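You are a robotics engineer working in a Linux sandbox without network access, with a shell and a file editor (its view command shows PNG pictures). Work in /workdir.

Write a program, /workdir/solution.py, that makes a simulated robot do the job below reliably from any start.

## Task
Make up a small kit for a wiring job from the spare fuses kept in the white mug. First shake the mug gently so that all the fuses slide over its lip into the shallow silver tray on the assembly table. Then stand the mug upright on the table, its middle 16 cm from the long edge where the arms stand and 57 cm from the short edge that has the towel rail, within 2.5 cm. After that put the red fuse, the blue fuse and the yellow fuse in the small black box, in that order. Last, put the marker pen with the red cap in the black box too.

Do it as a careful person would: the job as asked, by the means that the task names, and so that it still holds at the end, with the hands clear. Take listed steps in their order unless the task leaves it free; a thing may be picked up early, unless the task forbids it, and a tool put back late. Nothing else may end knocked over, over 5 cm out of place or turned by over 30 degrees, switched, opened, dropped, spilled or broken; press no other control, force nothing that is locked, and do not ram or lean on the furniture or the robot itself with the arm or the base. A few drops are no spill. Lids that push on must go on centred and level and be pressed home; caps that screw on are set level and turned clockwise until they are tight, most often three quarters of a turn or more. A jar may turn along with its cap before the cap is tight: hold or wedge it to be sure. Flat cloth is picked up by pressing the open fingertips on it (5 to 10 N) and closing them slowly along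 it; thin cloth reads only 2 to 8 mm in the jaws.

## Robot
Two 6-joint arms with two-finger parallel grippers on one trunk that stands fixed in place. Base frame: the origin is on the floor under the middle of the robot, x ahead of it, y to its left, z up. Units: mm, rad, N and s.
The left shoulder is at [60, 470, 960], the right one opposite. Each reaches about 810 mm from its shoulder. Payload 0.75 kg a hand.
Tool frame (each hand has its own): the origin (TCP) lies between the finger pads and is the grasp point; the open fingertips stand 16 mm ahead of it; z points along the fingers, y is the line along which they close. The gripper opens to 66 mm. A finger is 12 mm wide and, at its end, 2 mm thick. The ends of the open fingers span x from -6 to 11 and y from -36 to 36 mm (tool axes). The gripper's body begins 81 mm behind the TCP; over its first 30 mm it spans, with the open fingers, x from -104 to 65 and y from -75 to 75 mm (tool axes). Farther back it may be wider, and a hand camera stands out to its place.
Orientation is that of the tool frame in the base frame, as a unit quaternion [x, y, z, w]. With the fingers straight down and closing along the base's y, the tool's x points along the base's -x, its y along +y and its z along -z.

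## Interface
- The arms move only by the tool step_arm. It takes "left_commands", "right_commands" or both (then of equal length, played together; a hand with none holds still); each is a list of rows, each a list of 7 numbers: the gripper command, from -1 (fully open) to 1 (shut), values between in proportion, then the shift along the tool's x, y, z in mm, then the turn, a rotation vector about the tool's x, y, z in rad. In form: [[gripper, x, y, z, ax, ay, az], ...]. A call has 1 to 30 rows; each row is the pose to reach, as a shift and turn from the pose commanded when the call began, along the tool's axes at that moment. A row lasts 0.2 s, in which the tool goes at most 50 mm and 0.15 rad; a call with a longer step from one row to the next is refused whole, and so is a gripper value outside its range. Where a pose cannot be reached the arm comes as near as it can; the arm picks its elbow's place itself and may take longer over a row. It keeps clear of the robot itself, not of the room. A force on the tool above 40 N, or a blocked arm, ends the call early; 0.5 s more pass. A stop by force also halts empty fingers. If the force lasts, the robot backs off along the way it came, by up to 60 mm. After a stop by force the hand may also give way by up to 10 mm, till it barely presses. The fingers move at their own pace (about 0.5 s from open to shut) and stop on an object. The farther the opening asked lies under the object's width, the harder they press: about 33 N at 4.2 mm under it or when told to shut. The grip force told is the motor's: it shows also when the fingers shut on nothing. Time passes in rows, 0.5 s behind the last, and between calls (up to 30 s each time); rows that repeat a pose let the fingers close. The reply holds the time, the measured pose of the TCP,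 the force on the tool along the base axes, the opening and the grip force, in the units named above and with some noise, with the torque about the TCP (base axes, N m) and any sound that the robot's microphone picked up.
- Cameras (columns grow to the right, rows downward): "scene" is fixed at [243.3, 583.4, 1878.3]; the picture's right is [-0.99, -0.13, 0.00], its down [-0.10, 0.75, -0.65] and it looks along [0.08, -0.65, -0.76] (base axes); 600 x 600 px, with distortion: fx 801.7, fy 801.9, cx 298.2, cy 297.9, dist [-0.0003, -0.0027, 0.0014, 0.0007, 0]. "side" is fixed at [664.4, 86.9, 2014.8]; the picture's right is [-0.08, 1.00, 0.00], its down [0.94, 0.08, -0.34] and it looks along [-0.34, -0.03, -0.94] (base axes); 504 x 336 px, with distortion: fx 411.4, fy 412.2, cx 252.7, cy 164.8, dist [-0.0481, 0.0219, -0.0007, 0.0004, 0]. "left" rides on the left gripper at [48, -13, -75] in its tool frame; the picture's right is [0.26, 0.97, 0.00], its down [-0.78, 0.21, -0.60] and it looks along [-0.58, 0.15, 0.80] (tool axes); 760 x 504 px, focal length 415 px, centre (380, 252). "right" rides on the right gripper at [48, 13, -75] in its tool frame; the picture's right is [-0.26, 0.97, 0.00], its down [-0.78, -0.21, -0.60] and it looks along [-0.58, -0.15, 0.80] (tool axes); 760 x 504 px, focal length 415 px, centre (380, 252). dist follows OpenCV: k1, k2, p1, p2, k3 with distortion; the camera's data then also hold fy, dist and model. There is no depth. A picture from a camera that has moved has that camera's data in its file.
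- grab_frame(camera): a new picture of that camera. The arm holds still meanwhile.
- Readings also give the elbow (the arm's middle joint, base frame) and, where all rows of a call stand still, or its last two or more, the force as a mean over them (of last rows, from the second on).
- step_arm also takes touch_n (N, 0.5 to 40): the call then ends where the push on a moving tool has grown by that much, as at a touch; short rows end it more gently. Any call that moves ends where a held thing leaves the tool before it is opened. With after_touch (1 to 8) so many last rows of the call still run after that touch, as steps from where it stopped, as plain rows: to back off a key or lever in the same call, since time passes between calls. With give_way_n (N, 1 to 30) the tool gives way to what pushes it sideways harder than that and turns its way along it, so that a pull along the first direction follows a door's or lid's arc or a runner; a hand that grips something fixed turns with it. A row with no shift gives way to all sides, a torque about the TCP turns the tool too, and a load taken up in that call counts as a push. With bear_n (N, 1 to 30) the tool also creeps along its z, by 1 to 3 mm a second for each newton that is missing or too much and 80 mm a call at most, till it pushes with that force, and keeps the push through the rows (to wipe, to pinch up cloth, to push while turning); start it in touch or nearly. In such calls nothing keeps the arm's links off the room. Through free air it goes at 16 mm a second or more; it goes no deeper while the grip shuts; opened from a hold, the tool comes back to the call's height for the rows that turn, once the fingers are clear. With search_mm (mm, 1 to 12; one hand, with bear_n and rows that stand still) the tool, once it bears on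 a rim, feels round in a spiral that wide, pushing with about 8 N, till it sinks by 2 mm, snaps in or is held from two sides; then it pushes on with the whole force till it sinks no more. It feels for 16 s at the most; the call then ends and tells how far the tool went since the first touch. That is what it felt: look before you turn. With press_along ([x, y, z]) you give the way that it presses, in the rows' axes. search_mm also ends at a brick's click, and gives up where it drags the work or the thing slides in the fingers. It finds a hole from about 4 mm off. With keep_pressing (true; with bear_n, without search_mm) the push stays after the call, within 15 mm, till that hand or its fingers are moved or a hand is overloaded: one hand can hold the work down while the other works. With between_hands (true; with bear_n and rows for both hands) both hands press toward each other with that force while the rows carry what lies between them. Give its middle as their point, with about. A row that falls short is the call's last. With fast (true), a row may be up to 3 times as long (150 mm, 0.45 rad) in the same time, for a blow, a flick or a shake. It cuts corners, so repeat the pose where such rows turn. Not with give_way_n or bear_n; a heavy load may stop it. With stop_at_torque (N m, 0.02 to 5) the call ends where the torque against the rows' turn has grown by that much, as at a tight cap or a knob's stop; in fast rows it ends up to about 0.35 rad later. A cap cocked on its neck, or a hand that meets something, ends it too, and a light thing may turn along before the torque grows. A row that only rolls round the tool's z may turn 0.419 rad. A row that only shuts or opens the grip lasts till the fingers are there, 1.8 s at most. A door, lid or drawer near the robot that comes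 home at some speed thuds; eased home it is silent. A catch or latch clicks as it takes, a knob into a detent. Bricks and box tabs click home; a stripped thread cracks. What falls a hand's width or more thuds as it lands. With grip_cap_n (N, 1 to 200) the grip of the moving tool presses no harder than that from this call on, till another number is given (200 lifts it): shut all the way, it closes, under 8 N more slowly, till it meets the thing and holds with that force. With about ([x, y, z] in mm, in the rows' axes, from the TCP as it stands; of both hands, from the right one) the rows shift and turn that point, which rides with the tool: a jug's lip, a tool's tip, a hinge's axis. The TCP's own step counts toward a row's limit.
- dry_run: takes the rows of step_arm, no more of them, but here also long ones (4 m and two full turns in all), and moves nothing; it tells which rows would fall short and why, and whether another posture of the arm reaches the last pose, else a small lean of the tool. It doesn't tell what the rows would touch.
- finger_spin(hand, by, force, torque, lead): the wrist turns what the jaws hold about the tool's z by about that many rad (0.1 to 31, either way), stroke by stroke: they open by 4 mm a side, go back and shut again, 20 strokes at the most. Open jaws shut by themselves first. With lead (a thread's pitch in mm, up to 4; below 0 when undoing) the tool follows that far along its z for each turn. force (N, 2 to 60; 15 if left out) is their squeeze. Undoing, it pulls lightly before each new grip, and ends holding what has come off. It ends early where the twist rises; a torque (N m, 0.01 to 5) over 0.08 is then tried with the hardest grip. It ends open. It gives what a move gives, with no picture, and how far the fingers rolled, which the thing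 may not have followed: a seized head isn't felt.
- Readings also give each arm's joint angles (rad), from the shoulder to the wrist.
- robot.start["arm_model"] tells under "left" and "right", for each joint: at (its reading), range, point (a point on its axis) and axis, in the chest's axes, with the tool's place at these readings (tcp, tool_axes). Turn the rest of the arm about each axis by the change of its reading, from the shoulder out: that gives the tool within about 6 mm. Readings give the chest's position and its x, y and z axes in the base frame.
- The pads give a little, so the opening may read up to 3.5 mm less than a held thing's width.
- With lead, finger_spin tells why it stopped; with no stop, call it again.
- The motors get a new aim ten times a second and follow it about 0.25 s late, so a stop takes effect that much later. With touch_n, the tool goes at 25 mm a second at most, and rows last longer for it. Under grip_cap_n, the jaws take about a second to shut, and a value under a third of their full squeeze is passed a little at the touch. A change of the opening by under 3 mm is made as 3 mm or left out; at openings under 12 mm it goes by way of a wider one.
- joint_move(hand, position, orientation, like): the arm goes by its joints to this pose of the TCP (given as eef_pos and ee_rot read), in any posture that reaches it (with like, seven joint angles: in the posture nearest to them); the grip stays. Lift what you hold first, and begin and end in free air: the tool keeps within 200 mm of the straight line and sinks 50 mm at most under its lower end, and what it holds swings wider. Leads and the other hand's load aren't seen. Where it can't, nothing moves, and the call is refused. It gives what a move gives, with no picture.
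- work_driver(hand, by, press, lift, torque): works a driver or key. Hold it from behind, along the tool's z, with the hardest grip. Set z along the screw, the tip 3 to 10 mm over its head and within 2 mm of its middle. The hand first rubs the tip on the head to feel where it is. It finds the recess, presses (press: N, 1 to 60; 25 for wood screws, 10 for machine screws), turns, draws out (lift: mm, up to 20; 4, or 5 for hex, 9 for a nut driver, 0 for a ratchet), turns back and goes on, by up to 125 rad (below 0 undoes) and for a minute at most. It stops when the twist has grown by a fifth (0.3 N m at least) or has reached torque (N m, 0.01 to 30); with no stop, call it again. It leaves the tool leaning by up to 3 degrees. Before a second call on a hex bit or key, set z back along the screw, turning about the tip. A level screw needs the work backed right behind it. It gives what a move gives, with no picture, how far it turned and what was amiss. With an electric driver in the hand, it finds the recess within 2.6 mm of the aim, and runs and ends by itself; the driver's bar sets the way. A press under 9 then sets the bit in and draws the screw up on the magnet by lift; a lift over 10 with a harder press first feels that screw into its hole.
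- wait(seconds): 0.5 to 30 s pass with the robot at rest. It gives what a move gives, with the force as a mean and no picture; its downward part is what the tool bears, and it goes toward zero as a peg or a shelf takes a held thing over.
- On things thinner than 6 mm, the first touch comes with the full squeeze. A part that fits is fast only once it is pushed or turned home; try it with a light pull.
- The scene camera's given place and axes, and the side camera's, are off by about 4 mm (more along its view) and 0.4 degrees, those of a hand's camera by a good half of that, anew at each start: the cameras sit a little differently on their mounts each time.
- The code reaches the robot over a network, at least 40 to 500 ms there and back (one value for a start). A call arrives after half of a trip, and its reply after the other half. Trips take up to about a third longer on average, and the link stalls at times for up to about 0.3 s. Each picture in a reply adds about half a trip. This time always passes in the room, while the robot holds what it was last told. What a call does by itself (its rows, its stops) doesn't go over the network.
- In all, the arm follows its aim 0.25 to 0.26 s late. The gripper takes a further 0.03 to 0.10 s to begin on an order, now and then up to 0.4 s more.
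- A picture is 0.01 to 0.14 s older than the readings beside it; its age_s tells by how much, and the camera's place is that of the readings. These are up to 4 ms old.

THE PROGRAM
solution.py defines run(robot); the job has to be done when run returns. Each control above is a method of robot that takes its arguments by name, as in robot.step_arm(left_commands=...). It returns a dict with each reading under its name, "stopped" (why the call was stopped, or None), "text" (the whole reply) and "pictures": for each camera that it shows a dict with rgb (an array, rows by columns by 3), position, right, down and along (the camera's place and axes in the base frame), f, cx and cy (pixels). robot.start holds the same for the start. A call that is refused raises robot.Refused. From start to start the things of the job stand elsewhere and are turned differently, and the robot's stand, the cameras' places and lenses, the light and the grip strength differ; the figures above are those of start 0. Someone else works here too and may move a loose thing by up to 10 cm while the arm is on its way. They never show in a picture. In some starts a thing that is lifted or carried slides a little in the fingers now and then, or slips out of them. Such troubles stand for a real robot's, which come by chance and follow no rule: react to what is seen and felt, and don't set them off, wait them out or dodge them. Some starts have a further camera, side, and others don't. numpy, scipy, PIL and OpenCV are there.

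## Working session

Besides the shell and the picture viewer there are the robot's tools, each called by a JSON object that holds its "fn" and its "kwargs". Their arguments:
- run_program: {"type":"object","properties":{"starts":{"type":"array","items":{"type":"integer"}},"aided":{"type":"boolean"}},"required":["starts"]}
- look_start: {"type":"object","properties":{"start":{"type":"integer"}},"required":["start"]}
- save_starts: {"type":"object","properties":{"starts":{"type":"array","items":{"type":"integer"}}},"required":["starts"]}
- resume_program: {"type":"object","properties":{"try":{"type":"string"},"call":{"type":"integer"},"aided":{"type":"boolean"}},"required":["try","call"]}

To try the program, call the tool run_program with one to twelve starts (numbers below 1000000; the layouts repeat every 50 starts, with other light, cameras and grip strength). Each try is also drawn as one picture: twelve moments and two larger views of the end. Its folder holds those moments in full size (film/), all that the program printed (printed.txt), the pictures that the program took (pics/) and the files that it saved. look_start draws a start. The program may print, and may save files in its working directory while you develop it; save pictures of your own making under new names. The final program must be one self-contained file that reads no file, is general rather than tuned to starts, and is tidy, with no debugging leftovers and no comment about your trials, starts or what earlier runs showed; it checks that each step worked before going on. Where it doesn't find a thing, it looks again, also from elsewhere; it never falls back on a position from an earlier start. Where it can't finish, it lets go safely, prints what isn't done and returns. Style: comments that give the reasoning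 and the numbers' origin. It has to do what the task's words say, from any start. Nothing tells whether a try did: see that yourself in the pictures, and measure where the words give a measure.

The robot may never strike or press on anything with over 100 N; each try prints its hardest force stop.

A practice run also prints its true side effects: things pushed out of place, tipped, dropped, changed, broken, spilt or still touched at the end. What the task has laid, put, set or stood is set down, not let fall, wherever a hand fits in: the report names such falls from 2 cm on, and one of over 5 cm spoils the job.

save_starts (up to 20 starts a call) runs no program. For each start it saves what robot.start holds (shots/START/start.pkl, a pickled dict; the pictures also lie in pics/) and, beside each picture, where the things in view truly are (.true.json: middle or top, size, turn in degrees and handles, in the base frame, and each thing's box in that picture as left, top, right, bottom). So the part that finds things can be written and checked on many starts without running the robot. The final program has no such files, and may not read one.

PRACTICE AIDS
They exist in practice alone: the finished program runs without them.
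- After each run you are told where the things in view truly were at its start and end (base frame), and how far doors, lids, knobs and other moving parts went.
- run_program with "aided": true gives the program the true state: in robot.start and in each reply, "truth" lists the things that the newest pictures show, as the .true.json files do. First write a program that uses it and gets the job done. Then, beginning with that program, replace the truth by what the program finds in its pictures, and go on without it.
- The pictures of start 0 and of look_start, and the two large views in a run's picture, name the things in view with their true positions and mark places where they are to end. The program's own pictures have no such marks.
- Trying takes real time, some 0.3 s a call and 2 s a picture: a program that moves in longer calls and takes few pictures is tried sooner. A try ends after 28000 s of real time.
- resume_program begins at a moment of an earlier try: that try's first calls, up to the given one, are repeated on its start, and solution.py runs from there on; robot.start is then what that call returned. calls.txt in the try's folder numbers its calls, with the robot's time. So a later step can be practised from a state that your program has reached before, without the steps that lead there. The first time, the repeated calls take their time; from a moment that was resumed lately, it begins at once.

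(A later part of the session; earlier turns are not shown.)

{"fn": "run_program", "kwargs": {"starts": [0,1,34,38,19,47,6,9,11,12,13,14], "aided": true}}

```text
start 0: the program ran to its end; ended at 581 s after 261 calls; force stops 0; side effects: none; picture: runs/019_start0/film.png
truly, at the start (base frame, mm): mug middle [462.0, 80.0, 967.0], turned 180.0 degrees; parts tray middle [520.0, -98.0, 935.0], turned -94.0 degrees; assembly table top [732.0, -273.0, 920.0], turned -90.0 degrees; fuse middle [482.0, 68.0, 931.0], turned -90.0 degrees; parts tray middle [389.0, -360.0, 947.0], turned -6.0 degrees; fuse middle [482.0, 95.0, 943.0], turned -98.0 degrees; marker pen middle [365.0, -116.0, 929.0], turned 88.0 degrees; radiator cap middle [620.0, 385.0, 935.0], turned -10.0 degrees; cap tester pump handle middle [706.0, 470.0, 1063.0], turned to -0.0 degrees (shut 0.0, open 35.0); fuel injector middle [625.0, -220.0, 995.0], turned -90.0 degrees
truly, at the end (base frame, mm): mug middle [475.0, 90.0, 967.0], turned 142.0 degrees; parts tray middle [520.0, -101.0, 935.0], turned -94.0 degrees; assembly table top [732.0, -273.0, 920.0], turned -90.0 degrees; fuse middle [392.0, -364.0, 928.0], turned -148.0 degrees; parts tray middle [390.0, -362.0, 947.0], turned -6.0 degrees; fuse middle [356.0, -366.0, 928.0], turned 95.0 degrees; fuse middle [424.0, -343.0, 928.0], turned -148.0 degrees; marker pen middle [389.0, -365.0, 941.0], turned 37.0 degrees; sponge middle [635.0, -450.0, 936.0]; radiator cap middle [620.0, 385.0, 935.0], turned -10.0 degrees; cap tester pump handle middle [706.0, 470.0, 1063.0], turned to -0.0 degrees (shut 0.0, open 35.0); fuel injector middle [625.0, -220.0, 995.0], turned -90.0 degrees
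truly, parts that move: cap tester pump handle turns from 0 (shut) to 35 (open) degrees: -0 at the start, -0 to -0 on the way, -0 at the end; cap tester bleed button slides from 0 (shut) to 6 (open) mm: -0 at the start, -0 to -0 on the way, -0 at the end; ring filer crank turns from 0 (shut) to 360 (open) degrees: 0 at the start, 0 to 0 on the way, 0 at the end
All done. setbacks 0
RESULT mug axis [10.  -1.7] cpu 118 setbacks 0

start 1: the program ran to its end; ended at 560 s after 267 calls; force stops 0; side effects: none; picture: runs/019_start1/film.png
truly, at the start (base frame, mm): mug middle [412.0, 30.0, 967.0], turned 180.0 degrees; parts tray middle [477.0, -122.0, 935.0], turned 92.0 degrees; assembly table top [682.0, -323.0, 920.0], turned -90.0 degrees; fuse middle [432.0, 18.0, 931.0], turned -90.0 degrees; parts tray middle [406.0, -349.0, 947.0], turned 73.0 degrees; fuse middle [432.0, 45.0, 943.0], turned -98.0 degrees; marker pen middle [292.0, -158.0, 929.0], turned -84.0 degrees; cap tester pump handle middle [656.0, 420.0, 1063.0], turned to -0.0 degrees (shut 0.0, open 35.0); radiator cap middle [570.0, 335.0, 935.0], turned -10.0 degrees; fuel injector middle [575.0, -270.0, 995.0], turned -90.0 degrees; cap tester bleed button middle [634.0, 464.0, 941.0], slid to -0.0 (shut 0.0, open 6.0); spanner middle [575.0, -80.0, 923.0], turned -86.0 degrees
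truly, at the end (base frame, mm): mug middle [422.0, 34.0, 967.0], turned 167.0 degrees; parts tray middle [482.0, -119.0, 935.0], turned 92.0 degrees; assembly table top [682.0, -323.0, 920.0], turned -90.0 degrees; fuse middle [428.0, -353.0, 928.0], turned 75.0 degrees; parts tray middle [409.0, -348.0, 947.0], turned 73.0 degrees; fuse middle [413.0, -311.0, 928.0], turned -104.0 degrees; fuse middle [391.0, -381.0, 928.0], turned 90.0 degrees; marker pen middle [408.0, -350.0, 940.0], turned -67.0 degrees; sponge middle [585.0, -500.0, 936.0]; cap tester pump handle middle [656.0, 420.0, 1063.0], turned to -0.0 degrees (shut 0.0, open 35.0); radiator cap middle [570.0, 335.0, 935.0], turned -10.0 degrees; fuel injector middle [575.0, -270.0, 995.0], turned -90.0 degrees; cap tester bleed button middle [634.0, 464.0, 941.0], slid to -0.0 (shut 0.0, open 6.0); piston middle [670.0, -380.0, 972.0], turned -70.0 degrees
truly, parts that move: cap tester pump handle turns from 0 (shut) to 35 (open) degrees: -0 at the start, -0 to -0 on the way, -0 at the end; cap tester bleed button slides from 0 (shut) to 6 (open) mm: -0 at the start, -0 to -0 on the way, -0 at the end; ring filer crank turns from 0 (shut) to 360 (open) degrees: 0 at the start, 0 to 0 on the way, 0 at the end
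All done. setbacks 0
RESULT mug axis [10.5 -0.3] cpu 116 setbacks 0

start 34: the program ran to its end; ended at 1983 s after 806 calls; force stops 0; side effects: table tray was pushed out of place; picture: runs/019_start34/film.png
truly, at the start (base frame, mm): mug middle [562.0, 180.0, 967.0], turned -180.0 degrees; parts tray middle [567.0, 22.0, 935.0], turned -76.0 degrees; assembly table top [832.0, -173.0, 920.0], turned -90.0 degrees; fuse middle [582.0, 168.0, 931.0], turned -90.0 degrees; parts tray middle [581.0, -200.0, 947.0], turned -83.0 degrees; fuse middle [582.0, 193.0, 936.0], turned -90.0 degrees; fuse middle [582.0, 195.0, 943.0], turned -98.0 degrees; marker pen middle [450.0, -45.0, 929.0], turned 75.0 degrees
truly, at the end (base frame, mm): mug middle [598.0, 164.0, 967.0], turned -77.0 degrees; parts tray middle [550.0, -45.0, 935.0], turned -98.0 degrees; assembly table top [832.0, -173.0, 920.0], turned -90.0 degrees; fuse middle [601.0, -201.0, 928.0], turned -83.0 degrees; parts tray middle [584.0, -203.0, 947.0], turned -83.0 degrees; fuse middle [574.0, -69.0, 928.0], turned -94.0 degrees; fuse middle [569.0, -104.0, 928.0], turned -11.0 degrees; marker pen middle [474.0, -48.0, 928.0], turned 82.0 degrees
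truly, parts that move: cap tester pump handle turns from 0 (shut) to 35 (open) degrees: -0 at the start, -0 to -0 on the way, -0 at the end; cap tester bleed button slides from 0 (shut) to 6 (open) mm: -0 at the start, -0 to -0 on the way, -0 at the end; ring filer crank turns from 0 (shut) to 360 (open) degrees: 0 at the start, 0 to 0 on the way, 0 at the end
Not done: put the red fuse in the box; put the blu setbacks 19
RESULT mug axis [13.7  2.5] cpu 371 setbacks 19

start 38: the program ran to its end; ended at 700 s after 324 calls; force stops 0; side effects: none; picture: runs/019_start38/film.png
truly, at the start (base frame, mm): mug middle [462.0, 180.0, 967.0], turned -180.0 degrees; parts tray middle [535.0, 3.0, 935.0], turned -89.0 degrees; assembly table top [732.0, -173.0, 920.0], turned -90.0 degrees; fuse middle [482.0, 168.0, 931.0], turned -90.0 degrees; parts tray middle [421.0, -217.0, 947.0], turned -17.0 degrees; fuse middle [482.0, 193.0, 936.0], turned -90.0 degrees; fuse middle [482.0, 195.0, 943.0], turned -98.0 degrees; marker pen middle [357.0, 12.0, 929.0], turned 82.0 degrees; sponge middle [635.0, -350.0, 936.0]
truly, at the end (base frame, mm): mug middle [475.0, 176.0, 967.0], turned -171.0 degrees; parts tray middle [537.0, 4.0, 935.0], turned -89.0 degrees; assembly table top [732.0, -173.0, 920.0], turned -90.0 degrees; fuse middle [422.0, -208.0, 928.0], turned 2.0 degrees; parts tray middle [422.0, -216.0, 947.0], turned -17.0 degrees; fuse middle [453.0, -236.0, 928.0], turned -104.0 degrees; fuse middle [385.0, -229.0, 928.0], turned -176.0 degrees; marker pen middle [420.0, -221.0, 940.0], turned 27.0 degrees; radiator cap middle [620.0, 485.0, 935.0], turned -10.0 degrees; sponge middle [635.0, -350.0, 936.0]; cap tester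 pump handle middle [706.0, 570.0, 1063.0], turned to -0.0 degrees (shut 0.0, open 35.0)
truly, parts that move: cap tester pump handle turns from 0 (shut) to 35 (open) degrees: -0 at the start, -0 to -0 on the way, -0 at the end; cap tester bleed button slides from 0 (shut) to 6 (open) mm: -0 at the start, -0 to -0 on the way, -0 at the end; ring filer crank turns from 0 (shut) to 360 (open) degrees: 0 at the start, 0 to 0 on the way, 0 at the end
All done. setbacks 0
RESULT mug axis [13.8 -1. ] cpu 151 setbacks 0

start 19: the program ran to its end; ended at 502 s after 244 calls; force stops 0; side effects: none; picture: runs/019_start19/film.png
truly, at the start (base frame, mm): mug middle [462.0, 80.0, 967.0], turned -180.0 degrees; parts tray middle [479.0, -67.0, 935.0], turned 80.0 degrees; assembly table top [732.0, -272.0, 920.0], turned -90.0 degrees; fuse middle [482.0, 68.0, 931.0], turned -90.0 degrees; parts tray middle [483.0, -317.0, 947.0], turned -81.0 degrees; fuse middle [482.0, 93.0, 936.0], turned -90.0 degrees; fuse middle [482.0, 95.0, 943.0], turned -98.0 degrees; marker pen middle [342.0, -201.0, 929.0], turned -87.0 degrees; radiator cap middle [620.0, 385.0, 935.0], turned -10.0 degrees; sponge middle [635.0, -450.0, 936.0]; cap tester pump handle middle [706.0, 470.0, 1063.0], turned to -0.0 degrees (shut 0.0, open 35.0); cap tester bleed button middle [684.0, 514.0, 941.0], slid to -0.0 (shut 0.0, open 6.0); fuel injector middle [625.0, -220.0, 995.0], turned -90.0 degrees
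truly, at the end (base frame, mm): mug middle [470.0, 84.0, 967.0], turned 169.0 degrees; parts tray middle [481.0, -66.0, 935.0], turned 80.0 degrees; assembly table top [732.0, -272.0, 920.0], turned -90.0 degrees; fuse middle [495.0, -296.0, 933.0], turned 89.0 degrees; parts tray middle [484.0, -317.0, 947.0], turned -81.0 degrees; fuse middle [487.0, -339.0, 928.0], turned -101.0 degrees; fuse middle [495.0, -271.0, 928.0], turned -178.0 degrees; marker pen middle [485.0, -321.0, 939.0], turned -33.0 degrees; radiator cap middle [620.0, 385.0, 935.0], turned -10.0 degrees; sponge middle [635.0, -450.0, 936.0]; cap tester pump handle middle [706.0, 470.0, 1063.0], turned to -0.0 degrees (shut 0.0, open 35.0); fuel injector middle [625.0, -220.0, 995.0], turned -90.0 degrees; cap tester bleed button middle [684.0, 514.0, 941.0], slid to -0.0 (shut 0.0, open 6.0)
truly, parts that move: cap tester pump handle turns from 0 (shut) to 35 (open) degrees: -0 at the start, -0 to -0 on the way, -0 at the end; cap tester bleed button slides from 0 (shut) to 6 (open) mm: -0 at the start, -0 to -0 on the way, -0 at the end; ring filer crank turns from 0 (shut) to 360 (open) degrees: 0 at the start, 0 to 0 on the way, 0 at the end
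All done. setbacks 0
RESULT mug axis [ 8.7 -0.6] cpu 107 setbacks 0

start 47: the program ran to its end; ended at 464 s after 245 calls; force stops 0; side effects: none; picture: runs/019_start47/film.png
truly, at the start (base frame, mm): mug middle [412.0, 80.0, 967.0], turned 180.0 degrees; parts tray middle [411.0, -38.0, 935.0], turned 1.0 degrees; assembly table top [682.0, -273.0, 920.0], turned -90.0 degrees; fuse middle [432.0, 68.0, 931.0], turned -90.0 degrees; parts tray middle [423.0, -319.0, 947.0], turned -79.0 degrees; fuse middle [432.0, 92.0, 936.0], turned -90.0 degrees; fuse middle [432.0, 95.0, 943.0], turned -98.0 degrees; marker pen middle [308.0, -177.0, 929.0], turned -76.0 degrees; cap tester pump handle middle [656.0, 470.0, 1063.0], turned to -0.0 degrees (shut 0.0, open 35.0); radiator cap middle [570.0, 385.0, 935.0], turned -10.0 degrees; fuel injector middle [575.0, -220.0, 995.0], turned -90.0 degrees; cap tester bleed button middle [634.0, 514.0, 941.0], slid to -0.0 (shut 0.0, open 6.0); spanner middle [575.0, -30.0, 923.0], turned -86.0 degrees
truly, at the end (base frame, mm): mug middle [424.0, 87.0, 967.0], turned 172.0 degrees; parts tray middle [414.0, -35.0, 935.0], turned 1.0 degrees; assembly table top [682.0, -273.0, 920.0], turned -90.0 degrees; fuse middle [425.0, -317.0, 928.0], turned -84.0 degrees; parts tray middle [426.0, -319.0, 947.0], turned -79.0 degrees; fuse middle [448.0, -349.0, 928.0], turned 36.0 degrees; fuse middle [391.0, -301.0, 938.0], turned -11.0 degrees; marker pen middle [433.0, -319.0, 940.0], turned 62.0 degrees; sponge middle [585.0, -450.0, 936.0]; radiator cap middle [570.0, 385.0, 935.0], turned -10.0 degrees; cap tester pump handle middle [656.0, 470.0, 1063.0], turned to -0.0 degrees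 (shut 0.0, open 35.0); fuel injector middle [575.0, -220.0, 995.0], turned -90.0 degrees; piston middle [670.0, -330.0, 972.0], turned -70.0 degrees
truly, parts that move: cap tester pump handle turns from 0 (shut) to 35 (open) degrees: -0 at the start, -0 to -0 on the way, -0 at the end; cap tester bleed button slides from 0 (shut) to 6 (open) mm: -0 at the start, -0 to -0 on the way, -0 at the end; ring filer crank turns from 0 (shut) to 360 (open) degrees: 0 at the start, 0 to 0 on the way, 0 at the end
All done. setbacks 0
RESULT mug axis [12.8  4.4] cpu 110 setbacks 0

start 6: the program ran to its end; ended at 438 s after 235 calls; force stops 0; side effects: none; picture: runs/019_start6/film.png
truly, at the start (base frame, mm): mug middle [412.0, 130.0, 967.0], turned -180.0 degrees; parts tray middle [440.0, -55.0, 935.0], turned -84.0 degrees; assembly table top [682.0, -223.0, 920.0], turned -90.0 degrees; fuse middle [432.0, 118.0, 931.0], turned -90.0 degrees; parts tray middle [415.0, -250.0, 947.0], turned -18.0 degrees; fuse middle [432.0, 143.0, 936.0], turned -90.0 degrees; fuse middle [432.0, 145.0, 943.0], turned -98.0 degrees; marker pen middle [296.0, -27.0, 929.0], turned 94.0 degrees; sponge middle [585.0, -400.0, 936.0]; spanner middle [575.0, 20.0, 923.0], turned -86.0 degrees; fuel injector middle [575.0, -170.0, 995.0], turned -90.0 degrees
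truly, at the end (base frame, mm): mug middle [422.0, 126.0, 967.0], turned -179.0 degrees; parts tray middle [440.0, -55.0, 935.0], turned -84.0 degrees; assembly table top [682.0, -223.0, 920.0], turned -90.0 degrees; fuse middle [421.0, -255.0, 928.0], turned -43.0 degrees; parts tray middle [425.0, -252.0, 947.0], turned -20.0 degrees; fuse middle [470.0, -244.0, 928.0], turned -75.0 degrees; fuse middle [402.0, -220.0, 928.0], turned 30.0 degrees; marker pen middle [431.0, -257.0, 941.0], turned 26.0 degrees; radiator cap middle [570.0, 435.0, 935.0], turned -10.0 degrees; sponge middle [585.0, -400.0, 936.0]; fuel injector middle [575.0, -170.0, 995.0], turned -90.0 degrees
truly, parts that move: cap tester pump handle turns from 0 (shut) to 35 (open) degrees: -0 at the start, -0 to -0 on the way, -0 at the end; cap tester bleed button slides from 0 (shut) to 6 (open) mm: -0 at the start, -0 to -0 on the way, -0 at the end; ring filer crank turns from 0 (shut) to 360 (open) degrees: 0 at the start, 0 to 0 on the way, 0 at the end
All done. setbacks 0
RESULT mug axis [11.  -3.7] cpu 109 setbacks 0

start 9: the program ran to its end; ended at 461 s after 234 calls; force stops 0; side effects: none; picture: runs/019_start9/film.png
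truly, at the start (base frame, mm): mug middle [362.0, 180.0, 967.0], turned -180.0 degrees; parts tray middle [404.0, -40.0, 935.0], turned -80.0 degrees; assembly table top [632.0, -173.0, 920.0], turned -90.0 degrees; fuse middle [382.0, 168.0, 931.0], turned -90.0 degrees; parts tray middle [280.0, -279.0, 947.0], turned -160.0 degrees; fuse middle [382.0, 193.0, 936.0], turned -90.0 degrees; fuse middle [382.0, 195.0, 943.0], turned -98.0 degrees; marker pen middle [271.0, -44.0, 929.0], turned -87.0 degrees; sponge middle [535.0, -350.0, 936.0]; spanner middle [525.0, 70.0, 923.0], turned -86.0 degrees; test port plug middle [650.0, 125.0, 973.0], turned -90.0 degrees; fitted oil filter middle [650.0, 40.0, 1028.0], turned -90.0 degrees; piston middle [620.0, -230.0, 972.0], turned -70.0 degrees; radiator cap middle [520.0, 485.0, 935.0], turned -10.0 degrees
truly, at the end (base frame, mm): mug middle [375.0, 174.0, 967.0], turned -154.0 degrees; parts tray middle [405.0, -38.0, 935.0], turned -79.0 degrees; assembly table top [632.0, -173.0, 920.0], turned -90.0 degrees; fuse middle [284.0, -279.0, 928.0], turned -105.0 degrees; parts tray middle [282.0, -278.0, 947.0], turned -160.0 degrees; fuse middle [248.0, -260.0, 938.0], turned 179.0 degrees; fuse middle [302.0, -245.0, 928.0], turned -20.0 degrees; marker pen middle [278.0, -280.0, 941.0], turned -118.0 degrees; radiator cap middle [520.0, 485.0, 935.0], turned -10.0 degrees; cap tester pump handle middle [606.0, 570.0, 1063.0], turned to -0.0 degrees (shut 0.0, open 35.0); sponge middle [535.0, -350.0, 936.0]; cap tester bleed button middle [584.0, 614.0, 941.0], slid to -0.0 (shut 0.0, open 6.0); radiator cap middle [670.0, 485.0, 935.0], turned 10.0 degrees; piston middle [620.0, -230.0, 972.0], turned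 -70.0 degrees
truly, parts that move: cap tester pump handle turns from 0 (shut) to 35 (open) degrees: -0 at the start, -0 to -0 on the way, -0 at the end; cap tester bleed button slides from 0 (shut) to 6 (open) mm: -0 at the start, -0 to -0 on the way, -0 at the end; ring filer crank turns from 0 (shut) to 360 (open) degrees: 0 at the start, 0 to 0 on the way, 0 at the end
All done. setbacks 0
RESULT mug axis [12.1  2.3] cpu 107 setbacks 0

start 11: the program ran to its end; ended at 473 s after 237 calls; force stops 0; side effects: none; picture: runs/019_start11/film.png
truly, at the start (base frame, mm): mug middle [412.0, 230.0, 967.0], turned -180.0 degrees; parts tray middle [435.0, 66.0, 935.0], turned 82.0 degrees; assembly table top [682.0, -123.0, 920.0], turned -90.0 degrees; fuse middle [432.0, 218.0, 931.0], turned -90.0 degrees; parts tray middle [388.0, -123.0, 947.0], turned 12.0 degrees; fuse middle [432.0, 243.0, 936.0], turned -90.0 degrees; fuse middle [432.0, 245.0, 943.0], turned -98.0 degrees; marker pen middle [303.0, 51.0, 929.0], turned -120.0 degrees; sponge middle [585.0, -300.0, 936.0]; spanner middle [575.0, 120.0, 923.0], turned -86.0 degrees
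truly, at the end (base frame, mm): mug middle [423.0, 230.0, 967.0], turned -173.0 degrees; parts tray middle [435.0, 67.0, 935.0], turned 82.0 degrees; assembly table top [682.0, -123.0, 920.0], turned -90.0 degrees; fuse middle [387.0, -113.0, 938.0], turned 46.0 degrees; parts tray middle [389.0, -122.0, 947.0], turned 12.0 degrees; fuse middle [420.0, -126.0, 928.0], turned -102.0 degrees; fuse middle [353.0, -123.0, 928.0], turned 3.0 degrees; marker pen middle [389.0, -117.0, 961.0], turned -128.0 degrees; radiator cap middle [570.0, 535.0, 935.0], turned -10.0 degrees; sponge middle [585.0, -300.0, 936.0]; cap tester pump handle middle [656.0, 620.0, 1063.0], turned to -0.0 degrees (shut 0.0, open 35.0); cap tester bleed button middle [634.0, 664.0, 941.0], slid to -0.0 (shut 0.0, open 6.0)
truly, parts that move: cap tester pump handle turns from 0 (shut) to 35 (open) degrees: -0 at the start, -0 to -0 on the way, -0 at the end; cap tester bleed button slides from 0 (shut) to 6 (open) mm: -0 at the start, -0 to -0 on the way, -0 at the end; ring filer crank turns from 0 (shut) to 360 (open) degrees: 0 at the start, 0 to 0 on the way, 0 at the end
All done. setbacks 0
RESULT mug axis [11.9  2.3] cpu 116 setbacks 0

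start 12: the program ran to its end; ended at 452 s after 232 calls; force stops 0; side effects: none; picture: runs/019_start12/film.png
truly, at the start (base frame, mm): mug middle [362.0, 180.0, 967.0], turned -180.0 degrees; parts tray middle [351.0, 25.0, 935.0], turned 93.0 degrees; assembly table top [632.0, -173.0, 920.0], turned -90.0 degrees; fuse middle [382.0, 168.0, 931.0], turned -90.0 degrees; parts tray middle [405.0, -203.0, 947.0], turned 21.0 degrees; fuse middle [382.0, 193.0, 936.0], turned -90.0 degrees; fuse middle [382.0, 195.0, 943.0], turned -98.0 degrees; marker pen middle [255.0, -60.0, 929.0], turned -86.0 degrees; sponge middle [535.0, -350.0, 936.0]; spanner middle [525.0, 70.0, 923.0], turned -86.0 degrees; radiator cap middle [520.0, 485.0, 935.0], turned -10.0 degrees; piston middle [620.0, -230.0, 972.0], turned -70.0 degrees
truly, at the end (base frame, mm): mug middle [375.0, 176.0, 967.0], turned -169.0 degrees; parts tray middle [350.0, 26.0, 935.0], turned 93.0 degrees; assembly table top [632.0, -173.0, 920.0], turned -90.0 degrees; fuse middle [423.0, -196.0, 928.0], turned 107.0 degrees; parts tray middle [406.0, -206.0, 947.0], turned 21.0 degrees; fuse middle [385.0, -215.0, 928.0], turned 122.0 degrees; fuse middle [427.0, -231.0, 928.0], turned 17.0 degrees; marker pen middle [407.0, -203.0, 941.0], turned -117.0 degrees; radiator cap middle [520.0, 485.0, 935.0], turned -10.0 degrees; cap tester pump handle middle [606.0, 570.0, 1063.0], turned to -0.0 degrees (shut 0.0, open 35.0); sponge middle [535.0, -350.0, 936.0]; cap tester bleed button middle [584.0, 614.0, 941.0], slid to -0.0 (shut 0.0, open 6.0); radiator cap middle [670.0, 485.0, 935.0], turned 10.0 degrees; piston middle [620.0, -230.0, 972.0], turned -70.0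 degrees
truly, parts that move: cap tester pump handle turns from 0 (shut) to 35 (open) degrees: -0 at the start, -0 to -0 on the way, -0 at the end; cap tester bleed button slides from 0 (shut) to 6 (open) mm: -0 at the start, -0 to -0 on the way, -0 at the end; ring filer crank turns from 0 (shut) to 360 (open) degrees: 0 at the start, 0 to 0 on the way, 0 at the end
All done. setbacks 0
RESULT mug axis [13.7 -0.4] cpu 108 setbacks 0

start 13: the program ran to its end; ended at 520 s after 246 calls; force stops 0; side effects: none; picture: runs/019_start13/film.png
truly, at the start (base frame, mm): mug middle [412.0, 180.0, 967.0], turned -180.0 degrees; parts tray middle [438.0, -34.0, 935.0], turned 95.0 degrees; assembly table top [682.0, -173.0, 920.0], turned -90.0 degrees; fuse middle [432.0, 168.0, 931.0], turned -90.0 degrees; parts tray middle [377.0, -256.0, 947.0], turned -70.0 degrees; fuse middle [432.0, 193.0, 936.0], turned -90.0 degrees; fuse middle [432.0, 195.0, 943.0], turned -98.0 degrees; marker pen middle [307.0, -9.0, 929.0], turned 129.0 degrees; sponge middle [585.0, -350.0, 936.0]; spanner middle [575.0, 70.0, 923.0], turned -86.0 degrees
truly, at the end (base frame, mm): mug middle [424.0, 170.0, 967.0], turned -162.0 degrees; parts tray middle [438.0, -31.0, 935.0], turned 94.0 degrees; assembly table top [682.0, -173.0, 920.0], turned -90.0 degrees; fuse middle [380.0, -254.0, 928.0], turned -72.0 degrees; parts tray middle [386.0, -256.0, 947.0], turned -70.0 degrees; fuse middle [429.0, -275.0, 940.0], turned -26.0 degrees; fuse middle [414.0, -225.0, 928.0], turned -151.0 degrees; marker pen middle [387.0, -260.0, 941.0], turned 70.0 degrees; radiator cap middle [570.0, 485.0, 935.0], turned -10.0 degrees; sponge middle [585.0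, -350.0, 936.0]; cap tester pump handle middle [656.0, 570.0, 1063.0], turned to -0.0 degrees (shut 0.0, open 35.0); cap tester bleed button middle [634.0, 614.0, 941.0], slid to -0.0 (shut 0.0, open 6.0)
truly, parts that move: cap tester pump handle turns from 0 (shut) to 35 (open) degrees: -0 at the start, -0 to -0 on the way, -0 at the end; cap tester bleed button slides from 0 (shut) to 6 (open) mm: -0 at the start, -0 to -0 on the way, -0 at the end; ring filer crank turns from 0 (shut) to 360 (open) degrees: 0 at the start, 0 to 0 on the way, 0 at the end
All done. setbacks 0
RESULT mug axis [12.1 -4.1] cpu 112 setbacks 0

start 14: the program ran to its end; ended at 545 s after 258 calls; force stops 0; side effects: none; picture: runs/019_start14/film.png
truly, at the start (base frame, mm): mug middle [362.0, 180.0, 967.0], turned -180.0 degrees; parts tray middle [417.0, 34.0, 935.0], turned 108.0 degrees; assembly table top [632.0, -173.0, 920.0], turned -90.0 degrees; fuse middle [382.0, 168.0, 931.0], turned -90.0 degrees; parts tray middle [371.0, -259.0, 947.0], turned 149.0 degrees; fuse middle [382.0, 193.0, 936.0], turned -90.0 degrees; fuse middle [382.0, 195.0, 943.0], turned -98.0 degrees; marker pen middle [265.0, -57.0, 929.0], turned 69.0 degrees; sponge middle [535.0, -350.0, 936.0]; spanner middle [525.0, 70.0, 923.0], turned -86.0 degrees; piston middle [620.0, -230.0, 972.0], turned -70.0 degrees; fuel injector middle [525.0, -120.0, 995.0], turned -90.0 degrees; fitted oil filter middle [650.0, 40.0, 1028.0], turned -90.0 degrees
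truly, at the end (base frame, mm): mug middle [377.0, 176.0, 967.0], turned -151.0 degrees; parts tray middle [417.0, 35.0, 935.0], turned 107.0 degrees; assembly table top [632.0, -173.0, 920.0], turned -90.0 degrees; fuse middle [386.0, -260.0, 928.0], turned 111.0 degrees; parts tray middle [373.0, -262.0, 947.0], turned 149.0 degrees; fuse middle [355.0, -231.0, 928.0], turned 34.0 degrees; fuse middle [341.0, -268.0, 928.0], turned 167.0 degrees; marker pen middle [373.0, -259.0, 941.0], turned -75.0 degrees; radiator cap middle [520.0, 485.0, 935.0], turned -10.0 degrees; cap tester pump handle middle [606.0, 570.0, 1063.0], turned to -0.0 degrees (shut 0.0, open 35.0); sponge middle [535.0, -350.0, 936.0]; cap tester bleed button middle [584.0, 614.0, 941.0], slid to -0.0 (shut 0.0, open 6.0); radiator cap middle [670.0, 485.0, 935.0], turned 10.0 degrees; piston middle [620.0, -230.0, 972.0], turned -70.0 degrees
truly, parts that move: cap tester pump handle turns from 0 (shut) to 35 (open) degrees: -0 at the start, -0 to -0 on the way, -0 at the end; cap tester bleed button slides from 0 (shut) to 6 (open) mm: -0 at the start, -0 to -0 on the way, -0 at the end; ring filer crank turns from 0 (shut) to 360 (open) degrees: 0 at the start, 0 to 0 on the way, 0 at the end
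All done. setbacks 0
RESULT mug axis [13.6  5.2] cpu 123 setbacks 0
```

```bash
cd /workdir && grep -E 'PRINT|MOVED| take | draw_out | put |fuses_in =|TRUE fuses' runs/019_start34/log.txt | sed -E 's/ +/ /g' | cut -c1-190 | head -120
```

```text
 58.7 MOVED tray [567.0, 22.0, 935.0] -76.0 -> [568.0, -36.0, 935.0] -76.0 0
 68.5 PRINT Setback: the tray seems to have been moved
 181.4 PRINT Setback: the left arm was stopped: out of reach
 263.9 PRINT Setback: the left arm was stopped: stopped in row 12 (left hand): the held thing left the tool; the commanded pose is now the measured one
 271.6 MOVED mug [577.0, 164.0, 967.0] -131.0 -> [590.0, 145.0, 967.0] -99.0 0
 388.9 fuses_in = red fuse blue fuse yellow fuse 
 388.9 TRUE fuses [([584.0, 12.0, 928.0], 6.0, 0), ([593.0, -58.0, 932.0], -75.0, 17), ([614.0, -83.0, 928.0], 15.0, 180)]
 407.4 fuses_in = 
 407.4 TRUE fuses [([584.0, 12.0, 928.0], 6.0, 0), ([593.0, -58.0, 932.0], -75.0, 17), ([614.0, -83.0, 928.0], 15.0, 180)]
 412.0 fuses_in = red fuse blue fuse yellow fuse 
 412.0 TRUE fuses [([584.0, 12.0, 928.0], 6.0, 0), ([593.0, -58.0, 932.0], -75.0, 17), ([614.0, -83.0, 928.0], 15.0, 180)]
 412.0 draw_out right red fuse Plan(6.6 at [588.5 42.9 971.1] h 29 p 30 open 0) [ -7.1 -29.1 -0. ]
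 473.2 fuses_in = 
 473.2 TRUE fuses [([584.0, 12.0, 928.0], 6.0, 0), ([593.0, -58.0, 932.0], -75.0, 17), ([614.0, -83.0, 928.0], 15.0, 180)]
 477.4 fuses_in = red fuse blue fuse yellow fuse 
 477.4 TRUE fuses [([584.0, 12.0, 928.0], 6.0, 0), ([593.0, -58.0, 932.0], -75.0, 17), ([614.0, -83.0, 928.0], 15.0, 180)]
 477.4 draw_out right red fuse Plan(5.2 at [565.1 22.4 946.4] h 44 p 45 open 0) [ -5.8 -29.4 -0. ]
 529.8 fuses_in = 
 529.8 TRUE fuses [([584.0, 12.0, 928.0], 6.0, 0), ([593.0, -58.0, 932.0], -75.0, 17), ([614.0, -83.0, 928.0], 15.0, 180)]
 533.7 fuses_in = red fuse blue fuse yellow fuse 
 533.7 TRUE fuses [([584.0, 12.0, 928.0], 6.0, 0), ([593.0, -58.0, 932.0], -75.0, 17), ([614.0, -83.0, 928.0], 15.0, 180)]
 533.7 draw_out right red fuse Plan(5.3 at [564.7 24.2 944.9] h 44 p 45 open 0) [ -5.6 -29.5 -0. ]
 585.8 fuses_in = 
 585.8 TRUE fuses [([584.0, 12.0, 928.0], 6.0, 0), ([593.0, -58.0, 932.0], -75.0, 17), ([614.0, -83.0, 928.0], 15.0, 180)]
 589.7 fuses_in = red fuse blue fuse yellow fuse 
 589.7 TRUE fuses [([584.0, 12.0, 928.0], 6.0, 0), ([593.0, -58.0, 932.0], -75.0, 17), ([614.0, -83.0, 928.0], 15.0, 180)]
 589.7 draw_out right red fuse Plan(5.2 at [565.2 23.2 945.1] h 44 p 45 open 0) [ -5.6 -29.5 -0. ]
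 646.7 fuses_in = 
 646.7 TRUE fuses [([584.0, 12.0, 928.0], 6.0, 0), ([593.0, -58.0, 932.0], -75.0, 17), ([614.0, -83.0, 928.0], 15.0, 180)]
 650.9 fuses_in = red fuse blue fuse yellow fuse 
 650.9 TRUE fuses [([584.0, 12.0, 928.0], 6.0, 0), ([593.0, -58.0, 932.0], -75.0, 17), ([614.0, -83.0, 928.0], 15.0, 180)]
 650.9 draw_out right red fuse Plan(5.1 at [564.7 21.8 946.6] h 44 p 45 open 0) [ -5.3 -29.5 -0. ]
 702.5 fuses_in = 
 702.5 TRUE fuses [([584.0, 12.0, 928.0], 6.0, 0), ([593.0, -58.0, 932.0], -75.0, 17), ([614.0, -83.0, 928.0], 15.0, 180)]
 706.5 fuses_in = red fuse blue fuse yellow fuse 
 706.5 TRUE fuses [([584.0, 12.0, 928.0], 6.0, 0), ([593.0, -58.0, 932.0], -75.0, 17), ([614.0, -83.0, 928.0], 15.0, 180)]
 706.5 take right red fuse Plan(31.9 at [560.5 18.7 933.5] h -154 p 40 open 40)
 728.7 MOVED tray [568.0, -36.0, 935.0] -76.0 -> [581.0, -30.0, 935.0] -74.0 0
 732.7 MOVED pen [450.0, -45.0, 929.0] 75.0 -> [465.0, -47.0, 928.0] 76.0 54
 742.5 PRINT Setback: a finger landed beside the red fuse on something else
 759.9 MOVED pen [465.0, -47.0, 928.0] 76.0 -> [474.0, -48.0, 928.0] 82.0 54
 759.9 fuses_in = 
 759.9 TRUE fuses [([599.0, 22.0, 928.0], 6.0, 0), ([608.0, -48.0, 928.0], -74.0, 0), ([629.0, -74.0, 928.0], 16.0, 180)]
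 763.3 fuses_in = red fuse blue fuse yellow fuse 
 763.3 TRUE fuses [([599.0, 22.0, 928.0], 6.0, 0), ([608.0, -48.0, 928.0], -74.0, 0), ([629.0, -74.0, 928.0], 16.0, 180)]
 773.8 take left red fuse Plan(33.5 at [588.9 38.2 934.7] h -3 p 40 open 40)
 801.1 PRINT Setback: a finger landed beside the red fuse on something else
 802.7 PRINT Setback: the left arm can't reach that far
 815.4 fuses_in = 
 815.4 TRUE fuses [([598.0, 23.0, 928.0], 6.0, 0), ([608.0, -47.0, 928.0], -74.0, 0), ([629.0, -73.0, 928.0], 16.0, 180)]
 819.3 fuses_in = red fuse blue fuse yellow fuse 
 819.3 TRUE fuses [([598.0, 23.0, 928.0], 6.0, 0), ([608.0, -47.0, 928.0], -74.0, 0), ([629.0, -73.0, 928.0], 16.0, 180)]
 819.3 draw_out right red fuse Plan(10.7 at [576.3 34.1 947. ] h 44 p 40 open 0) [ -5.4 -29.5 -0. ]
 871.1 fuses_in = 
 871.1 TRUE fuses [([598.0, 22.0, 928.0], 7.0, 0), ([608.0, -47.0, 928.0], -74.0, 0), ([629.0, -73.0, 928.0], 16.0, 180)]
 875.0 fuses_in = red fuse blue fuse yellow fuse 
 875.0 TRUE fuses [([598.0, 22.0, 928.0], 7.0, 0), ([608.0, -47.0, 928.0], -74.0, 0), ([629.0, -73.0, 928.0], 16.0, 180)]
 887.4 draw_out left red fuse Plan(81.2 at [620.5 65.7 943.7] h -21 p 45 open 0) [-11.8 -27.6 -0. ]
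 896.9 PRINT Setback: the red fuse isn't where it was
 912.7 fuses_in = 
 912.7 TRUE fuses [([598.0, 22.0, 928.0], 7.0, 0), ([608.0, -47.0, 928.0], -74.0, 0), ([629.0, -73.0, 928.0], 16.0, 180)]
 916.3 fuses_in = red fuse blue fuse yellow fuse 
 916.3 TRUE fuses [([598.0, 22.0, 928.0], 7.0, 0), ([608.0, -47.0, 928.0], -74.0, 0), ([629.0, -73.0, 928.0], 16.0, 180)]
 916.3 draw_out right red fuse Plan(13.6 at [577.7 31.2 946.4] h 44 p 40 open 0) [ -5.3 -29.5 -0. ]
 969.9 fuses_in = 
 969.9 TRUE fuses [([598.0, 22.0, 928.0], 7.0, 0), ([608.0, -47.0, 928.0], -74.0, 0), ([629.0, -73.0, 928.0], 16.0, 180)]
 973.5 fuses_in = red fuse blue fuse yellow fuse 
 973.5 TRUE fuses [([598.0, 22.0, 928.0], 7.0, 0), ([608.0, -47.0, 928.0], -74.0, 0), ([629.0, -73.0, 928.0], 16.0, 180)]
 987.5 draw_out left red fuse Plan(26.8 at [577.9 41.4 946.7] h -39 p 45 open 0) [ -6.4 -29.3 -0. ]
1010.9 PRINT Setback: the fingertips didn't get down to the red fuse
1026.6 fuses_in = 
1026.6 TRUE fuses [([598.0, 22.0, 928.0], 7.0, 0), ([608.0, -47.0, 928.0], -74.0, 0), ([629.0, -73.0, 928.0], 16.0, 180)]
1031.6 fuses_in = red fuse blue fuse yellow fuse 
1031.6 TRUE fuses [([598.0, 22.0, 928.0], 7.0, 0), ([608.0, -47.0, 928.0], -74.0, 0), ([629.0, -73.0, 928.0], 16.0, 180)]
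1045.5 take left red fuse Plan(35.0 at [615.8 68.2 952.6] h -66 p 50 open 45)
1055.2 PRINT Setback: the red fuse isn't where it was
1070.4 fuses_in = 
1070.4 TRUE fuses [([598.0, 22.0, 928.0], 7.0, 0), ([608.0, -47.0, 928.0], -74.0, 0), ([629.0, -73.0, 928.0], 16.0, 180)]
1075.0 fuses_in = red fuse blue fuse yellow fuse 
1075.0 TRUE fuses [([598.0, 22.0, 928.0], 7.0, 0), ([608.0, -47.0, 928.0], -74.0, 0), ([629.0, -73.0, 928.0], 16.0, 180)]
1075.0 draw_out right red fuse Plan(13.0 at [576.3 35.7 945.7] h 44 p 40 open 0) [ -5.3 -29.5 -0. ]
1131.2 fuses_in = 
1131.2 TRUE fuses [([598.0, 23.0, 928.0], 6.0, 0), ([608.0, -47.0, 928.0], -74.0, 0), ([629.0, -73.0, 928.0], 16.0, 180)]
1135.5 fuses_in = red fuse blue fuse yellow fuse 
1135.5 TRUE fuses [([598.0, 23.0, 928.0], 6.0, 0), ([608.0, -47.0, 928.0], -74.0, 0), ([629.0, -73.0, 928.0], 16.0, 180)]
1135.5 draw_out right red fuse Plan(16.4 at [580.6 48. 947.3] h 45 p 35 open 0) [ -5.5 -29.5 -0. ]
1188.7 fuses_in = 
1188.7 TRUE fuses [([598.0, 23.0, 928.0], 6.0, 0), ([608.0, -47.0, 928.0], -74.0, 0), ([629.0, -73.0, 928.0], 16.0, 180)]
1192.5 fuses_in = red fuse blue fuse yellow fuse 
1192.5 TRUE fuses [([598.0, 23.0, 928.0], 6.0, 0), ([608.0, -47.0, 928.0], -74.0, 0), ([629.0, -73.0, 928.0], 16.0, 180)]
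1192.5 take right red fuse Plan(21.2 at [583.8 41.6 957.8] h 27 p 30 open 48)
1225.3 PRINT Setback: a finger landed beside the red fuse on something else
1239.3 fuses_in = 
1239.3 TRUE fuses [([597.0, 24.0, 928.0], 6.0, 0), ([607.0, -45.0, 928.0], -74.0, 0), ([628.0, -71.0, 928.0], 16.0, 180)]
1244.3 fuses_in = red fuse blue fuse yellow fuse 
1244.3 TRUE fuses [([597.0, 24.0, 928.0], 6.0, 0), ([607.0, -45.0, 928.0], -74.0, 0), ([628.0, -71.0, 928.0], 16.0, 180)]
1258.4 draw_out left red fuse Plan(35.1 at [589.9 56.7 947.3] h -24 p 50 open 0) [ -6. -29.4 -0. ]
1293.7 PRINT Setback: the left arm can't reach that far
1310.7 fuses_in = 
1310.7 TRUE fuses [([597.0, 25.0, 928.0], 6.0, 0), ([607.0, -45.0, 928.0], -74.0, 0), ([628.0, -71.0, 928.0], 16.0, 180)]
1314.2 fuses_in = red fuse blue fuse yellow fuse 
1314.2 TRUE fuses [([597.0, 25.0, 928.0], 6.0, 0), ([607.0, -45.0, 928.0], -74.0, 0), ([628.0, -71.0, 928.0], 16.0, 180)]
1328.9 draw_out left red fuse Plan(44.1 at [601.7 59.9 963.9] h -22 p 30 open 0) [ -2.8 -29.9 -0. ]
1357.9 PRINT Setback: the fingertips didn't get down to the red fuse
1375.8 MOVED mug [590.0, 167.0, 967.0] -82.0 -> [598.0, 164.0, 967.0] -77.0 0
1375.8 fuses_in = 
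1375.8 TRUE fuses [([597.0, 25.0, 928.0], 6.0, 0), ([607.0, -45.0, 928.0], -74.0, 0), ([628.0, -71.0, 928.0], 16.0, 180)]
1380.8 fuses_in = red fuse blue fuse yellow fuse 
1380.8 TRUE fuses [([597.0, 25.0, 928.0], 6.0, 0), ([607.0, -45.0, 928.0], -74.0, 0), ([628.0, -71.0, 928.0], 16.0, 180)]
1380.8 draw_out right red fuse Plan(11.3 at [572.5 39.1 944. ] h 45 p 40 open 0) [ -3.7 -29.8 -0. ]
1433.0 fuses_in = 
1433.0 TRUE fuses [([597.0, 25.0, 928.0], 6.0, 0), ([607.0, -45.0, 928.0], -74.0, 0), ([628.0, -71.0, 928.0], 16.0, 180)]
1437.0 fuses_in = red fuse blue fuse yellow fuse 
1437.0 TRUE fuses [([597.0, 25.0, 928.0], 6.0, 0), ([607.0, -45.0, 928.0], -74.0, 0), ([628.0, -71.0, 928.0], 16.0, 180)]
1449.3 take left red fuse Plan(35.9 at [585.6 38.4 937.5] h -2 p 40 open 40)
1475.7 PRINT Setback: a finger landed beside the red fuse on something else
1477.4 PRINT Setback: the left arm can't reach that far
1490.5 fuses_in = 
1490.5 TRUE fuses [([596.0, 26.0, 928.0], 6.0, 0), ([607.0, -44.0, 928.0], -74.0, 0), ([628.0, -70.0, 928.0], 16.0, 180)]
1494.0 fuses_in = red fuse blue fuse yellow fuse 
```

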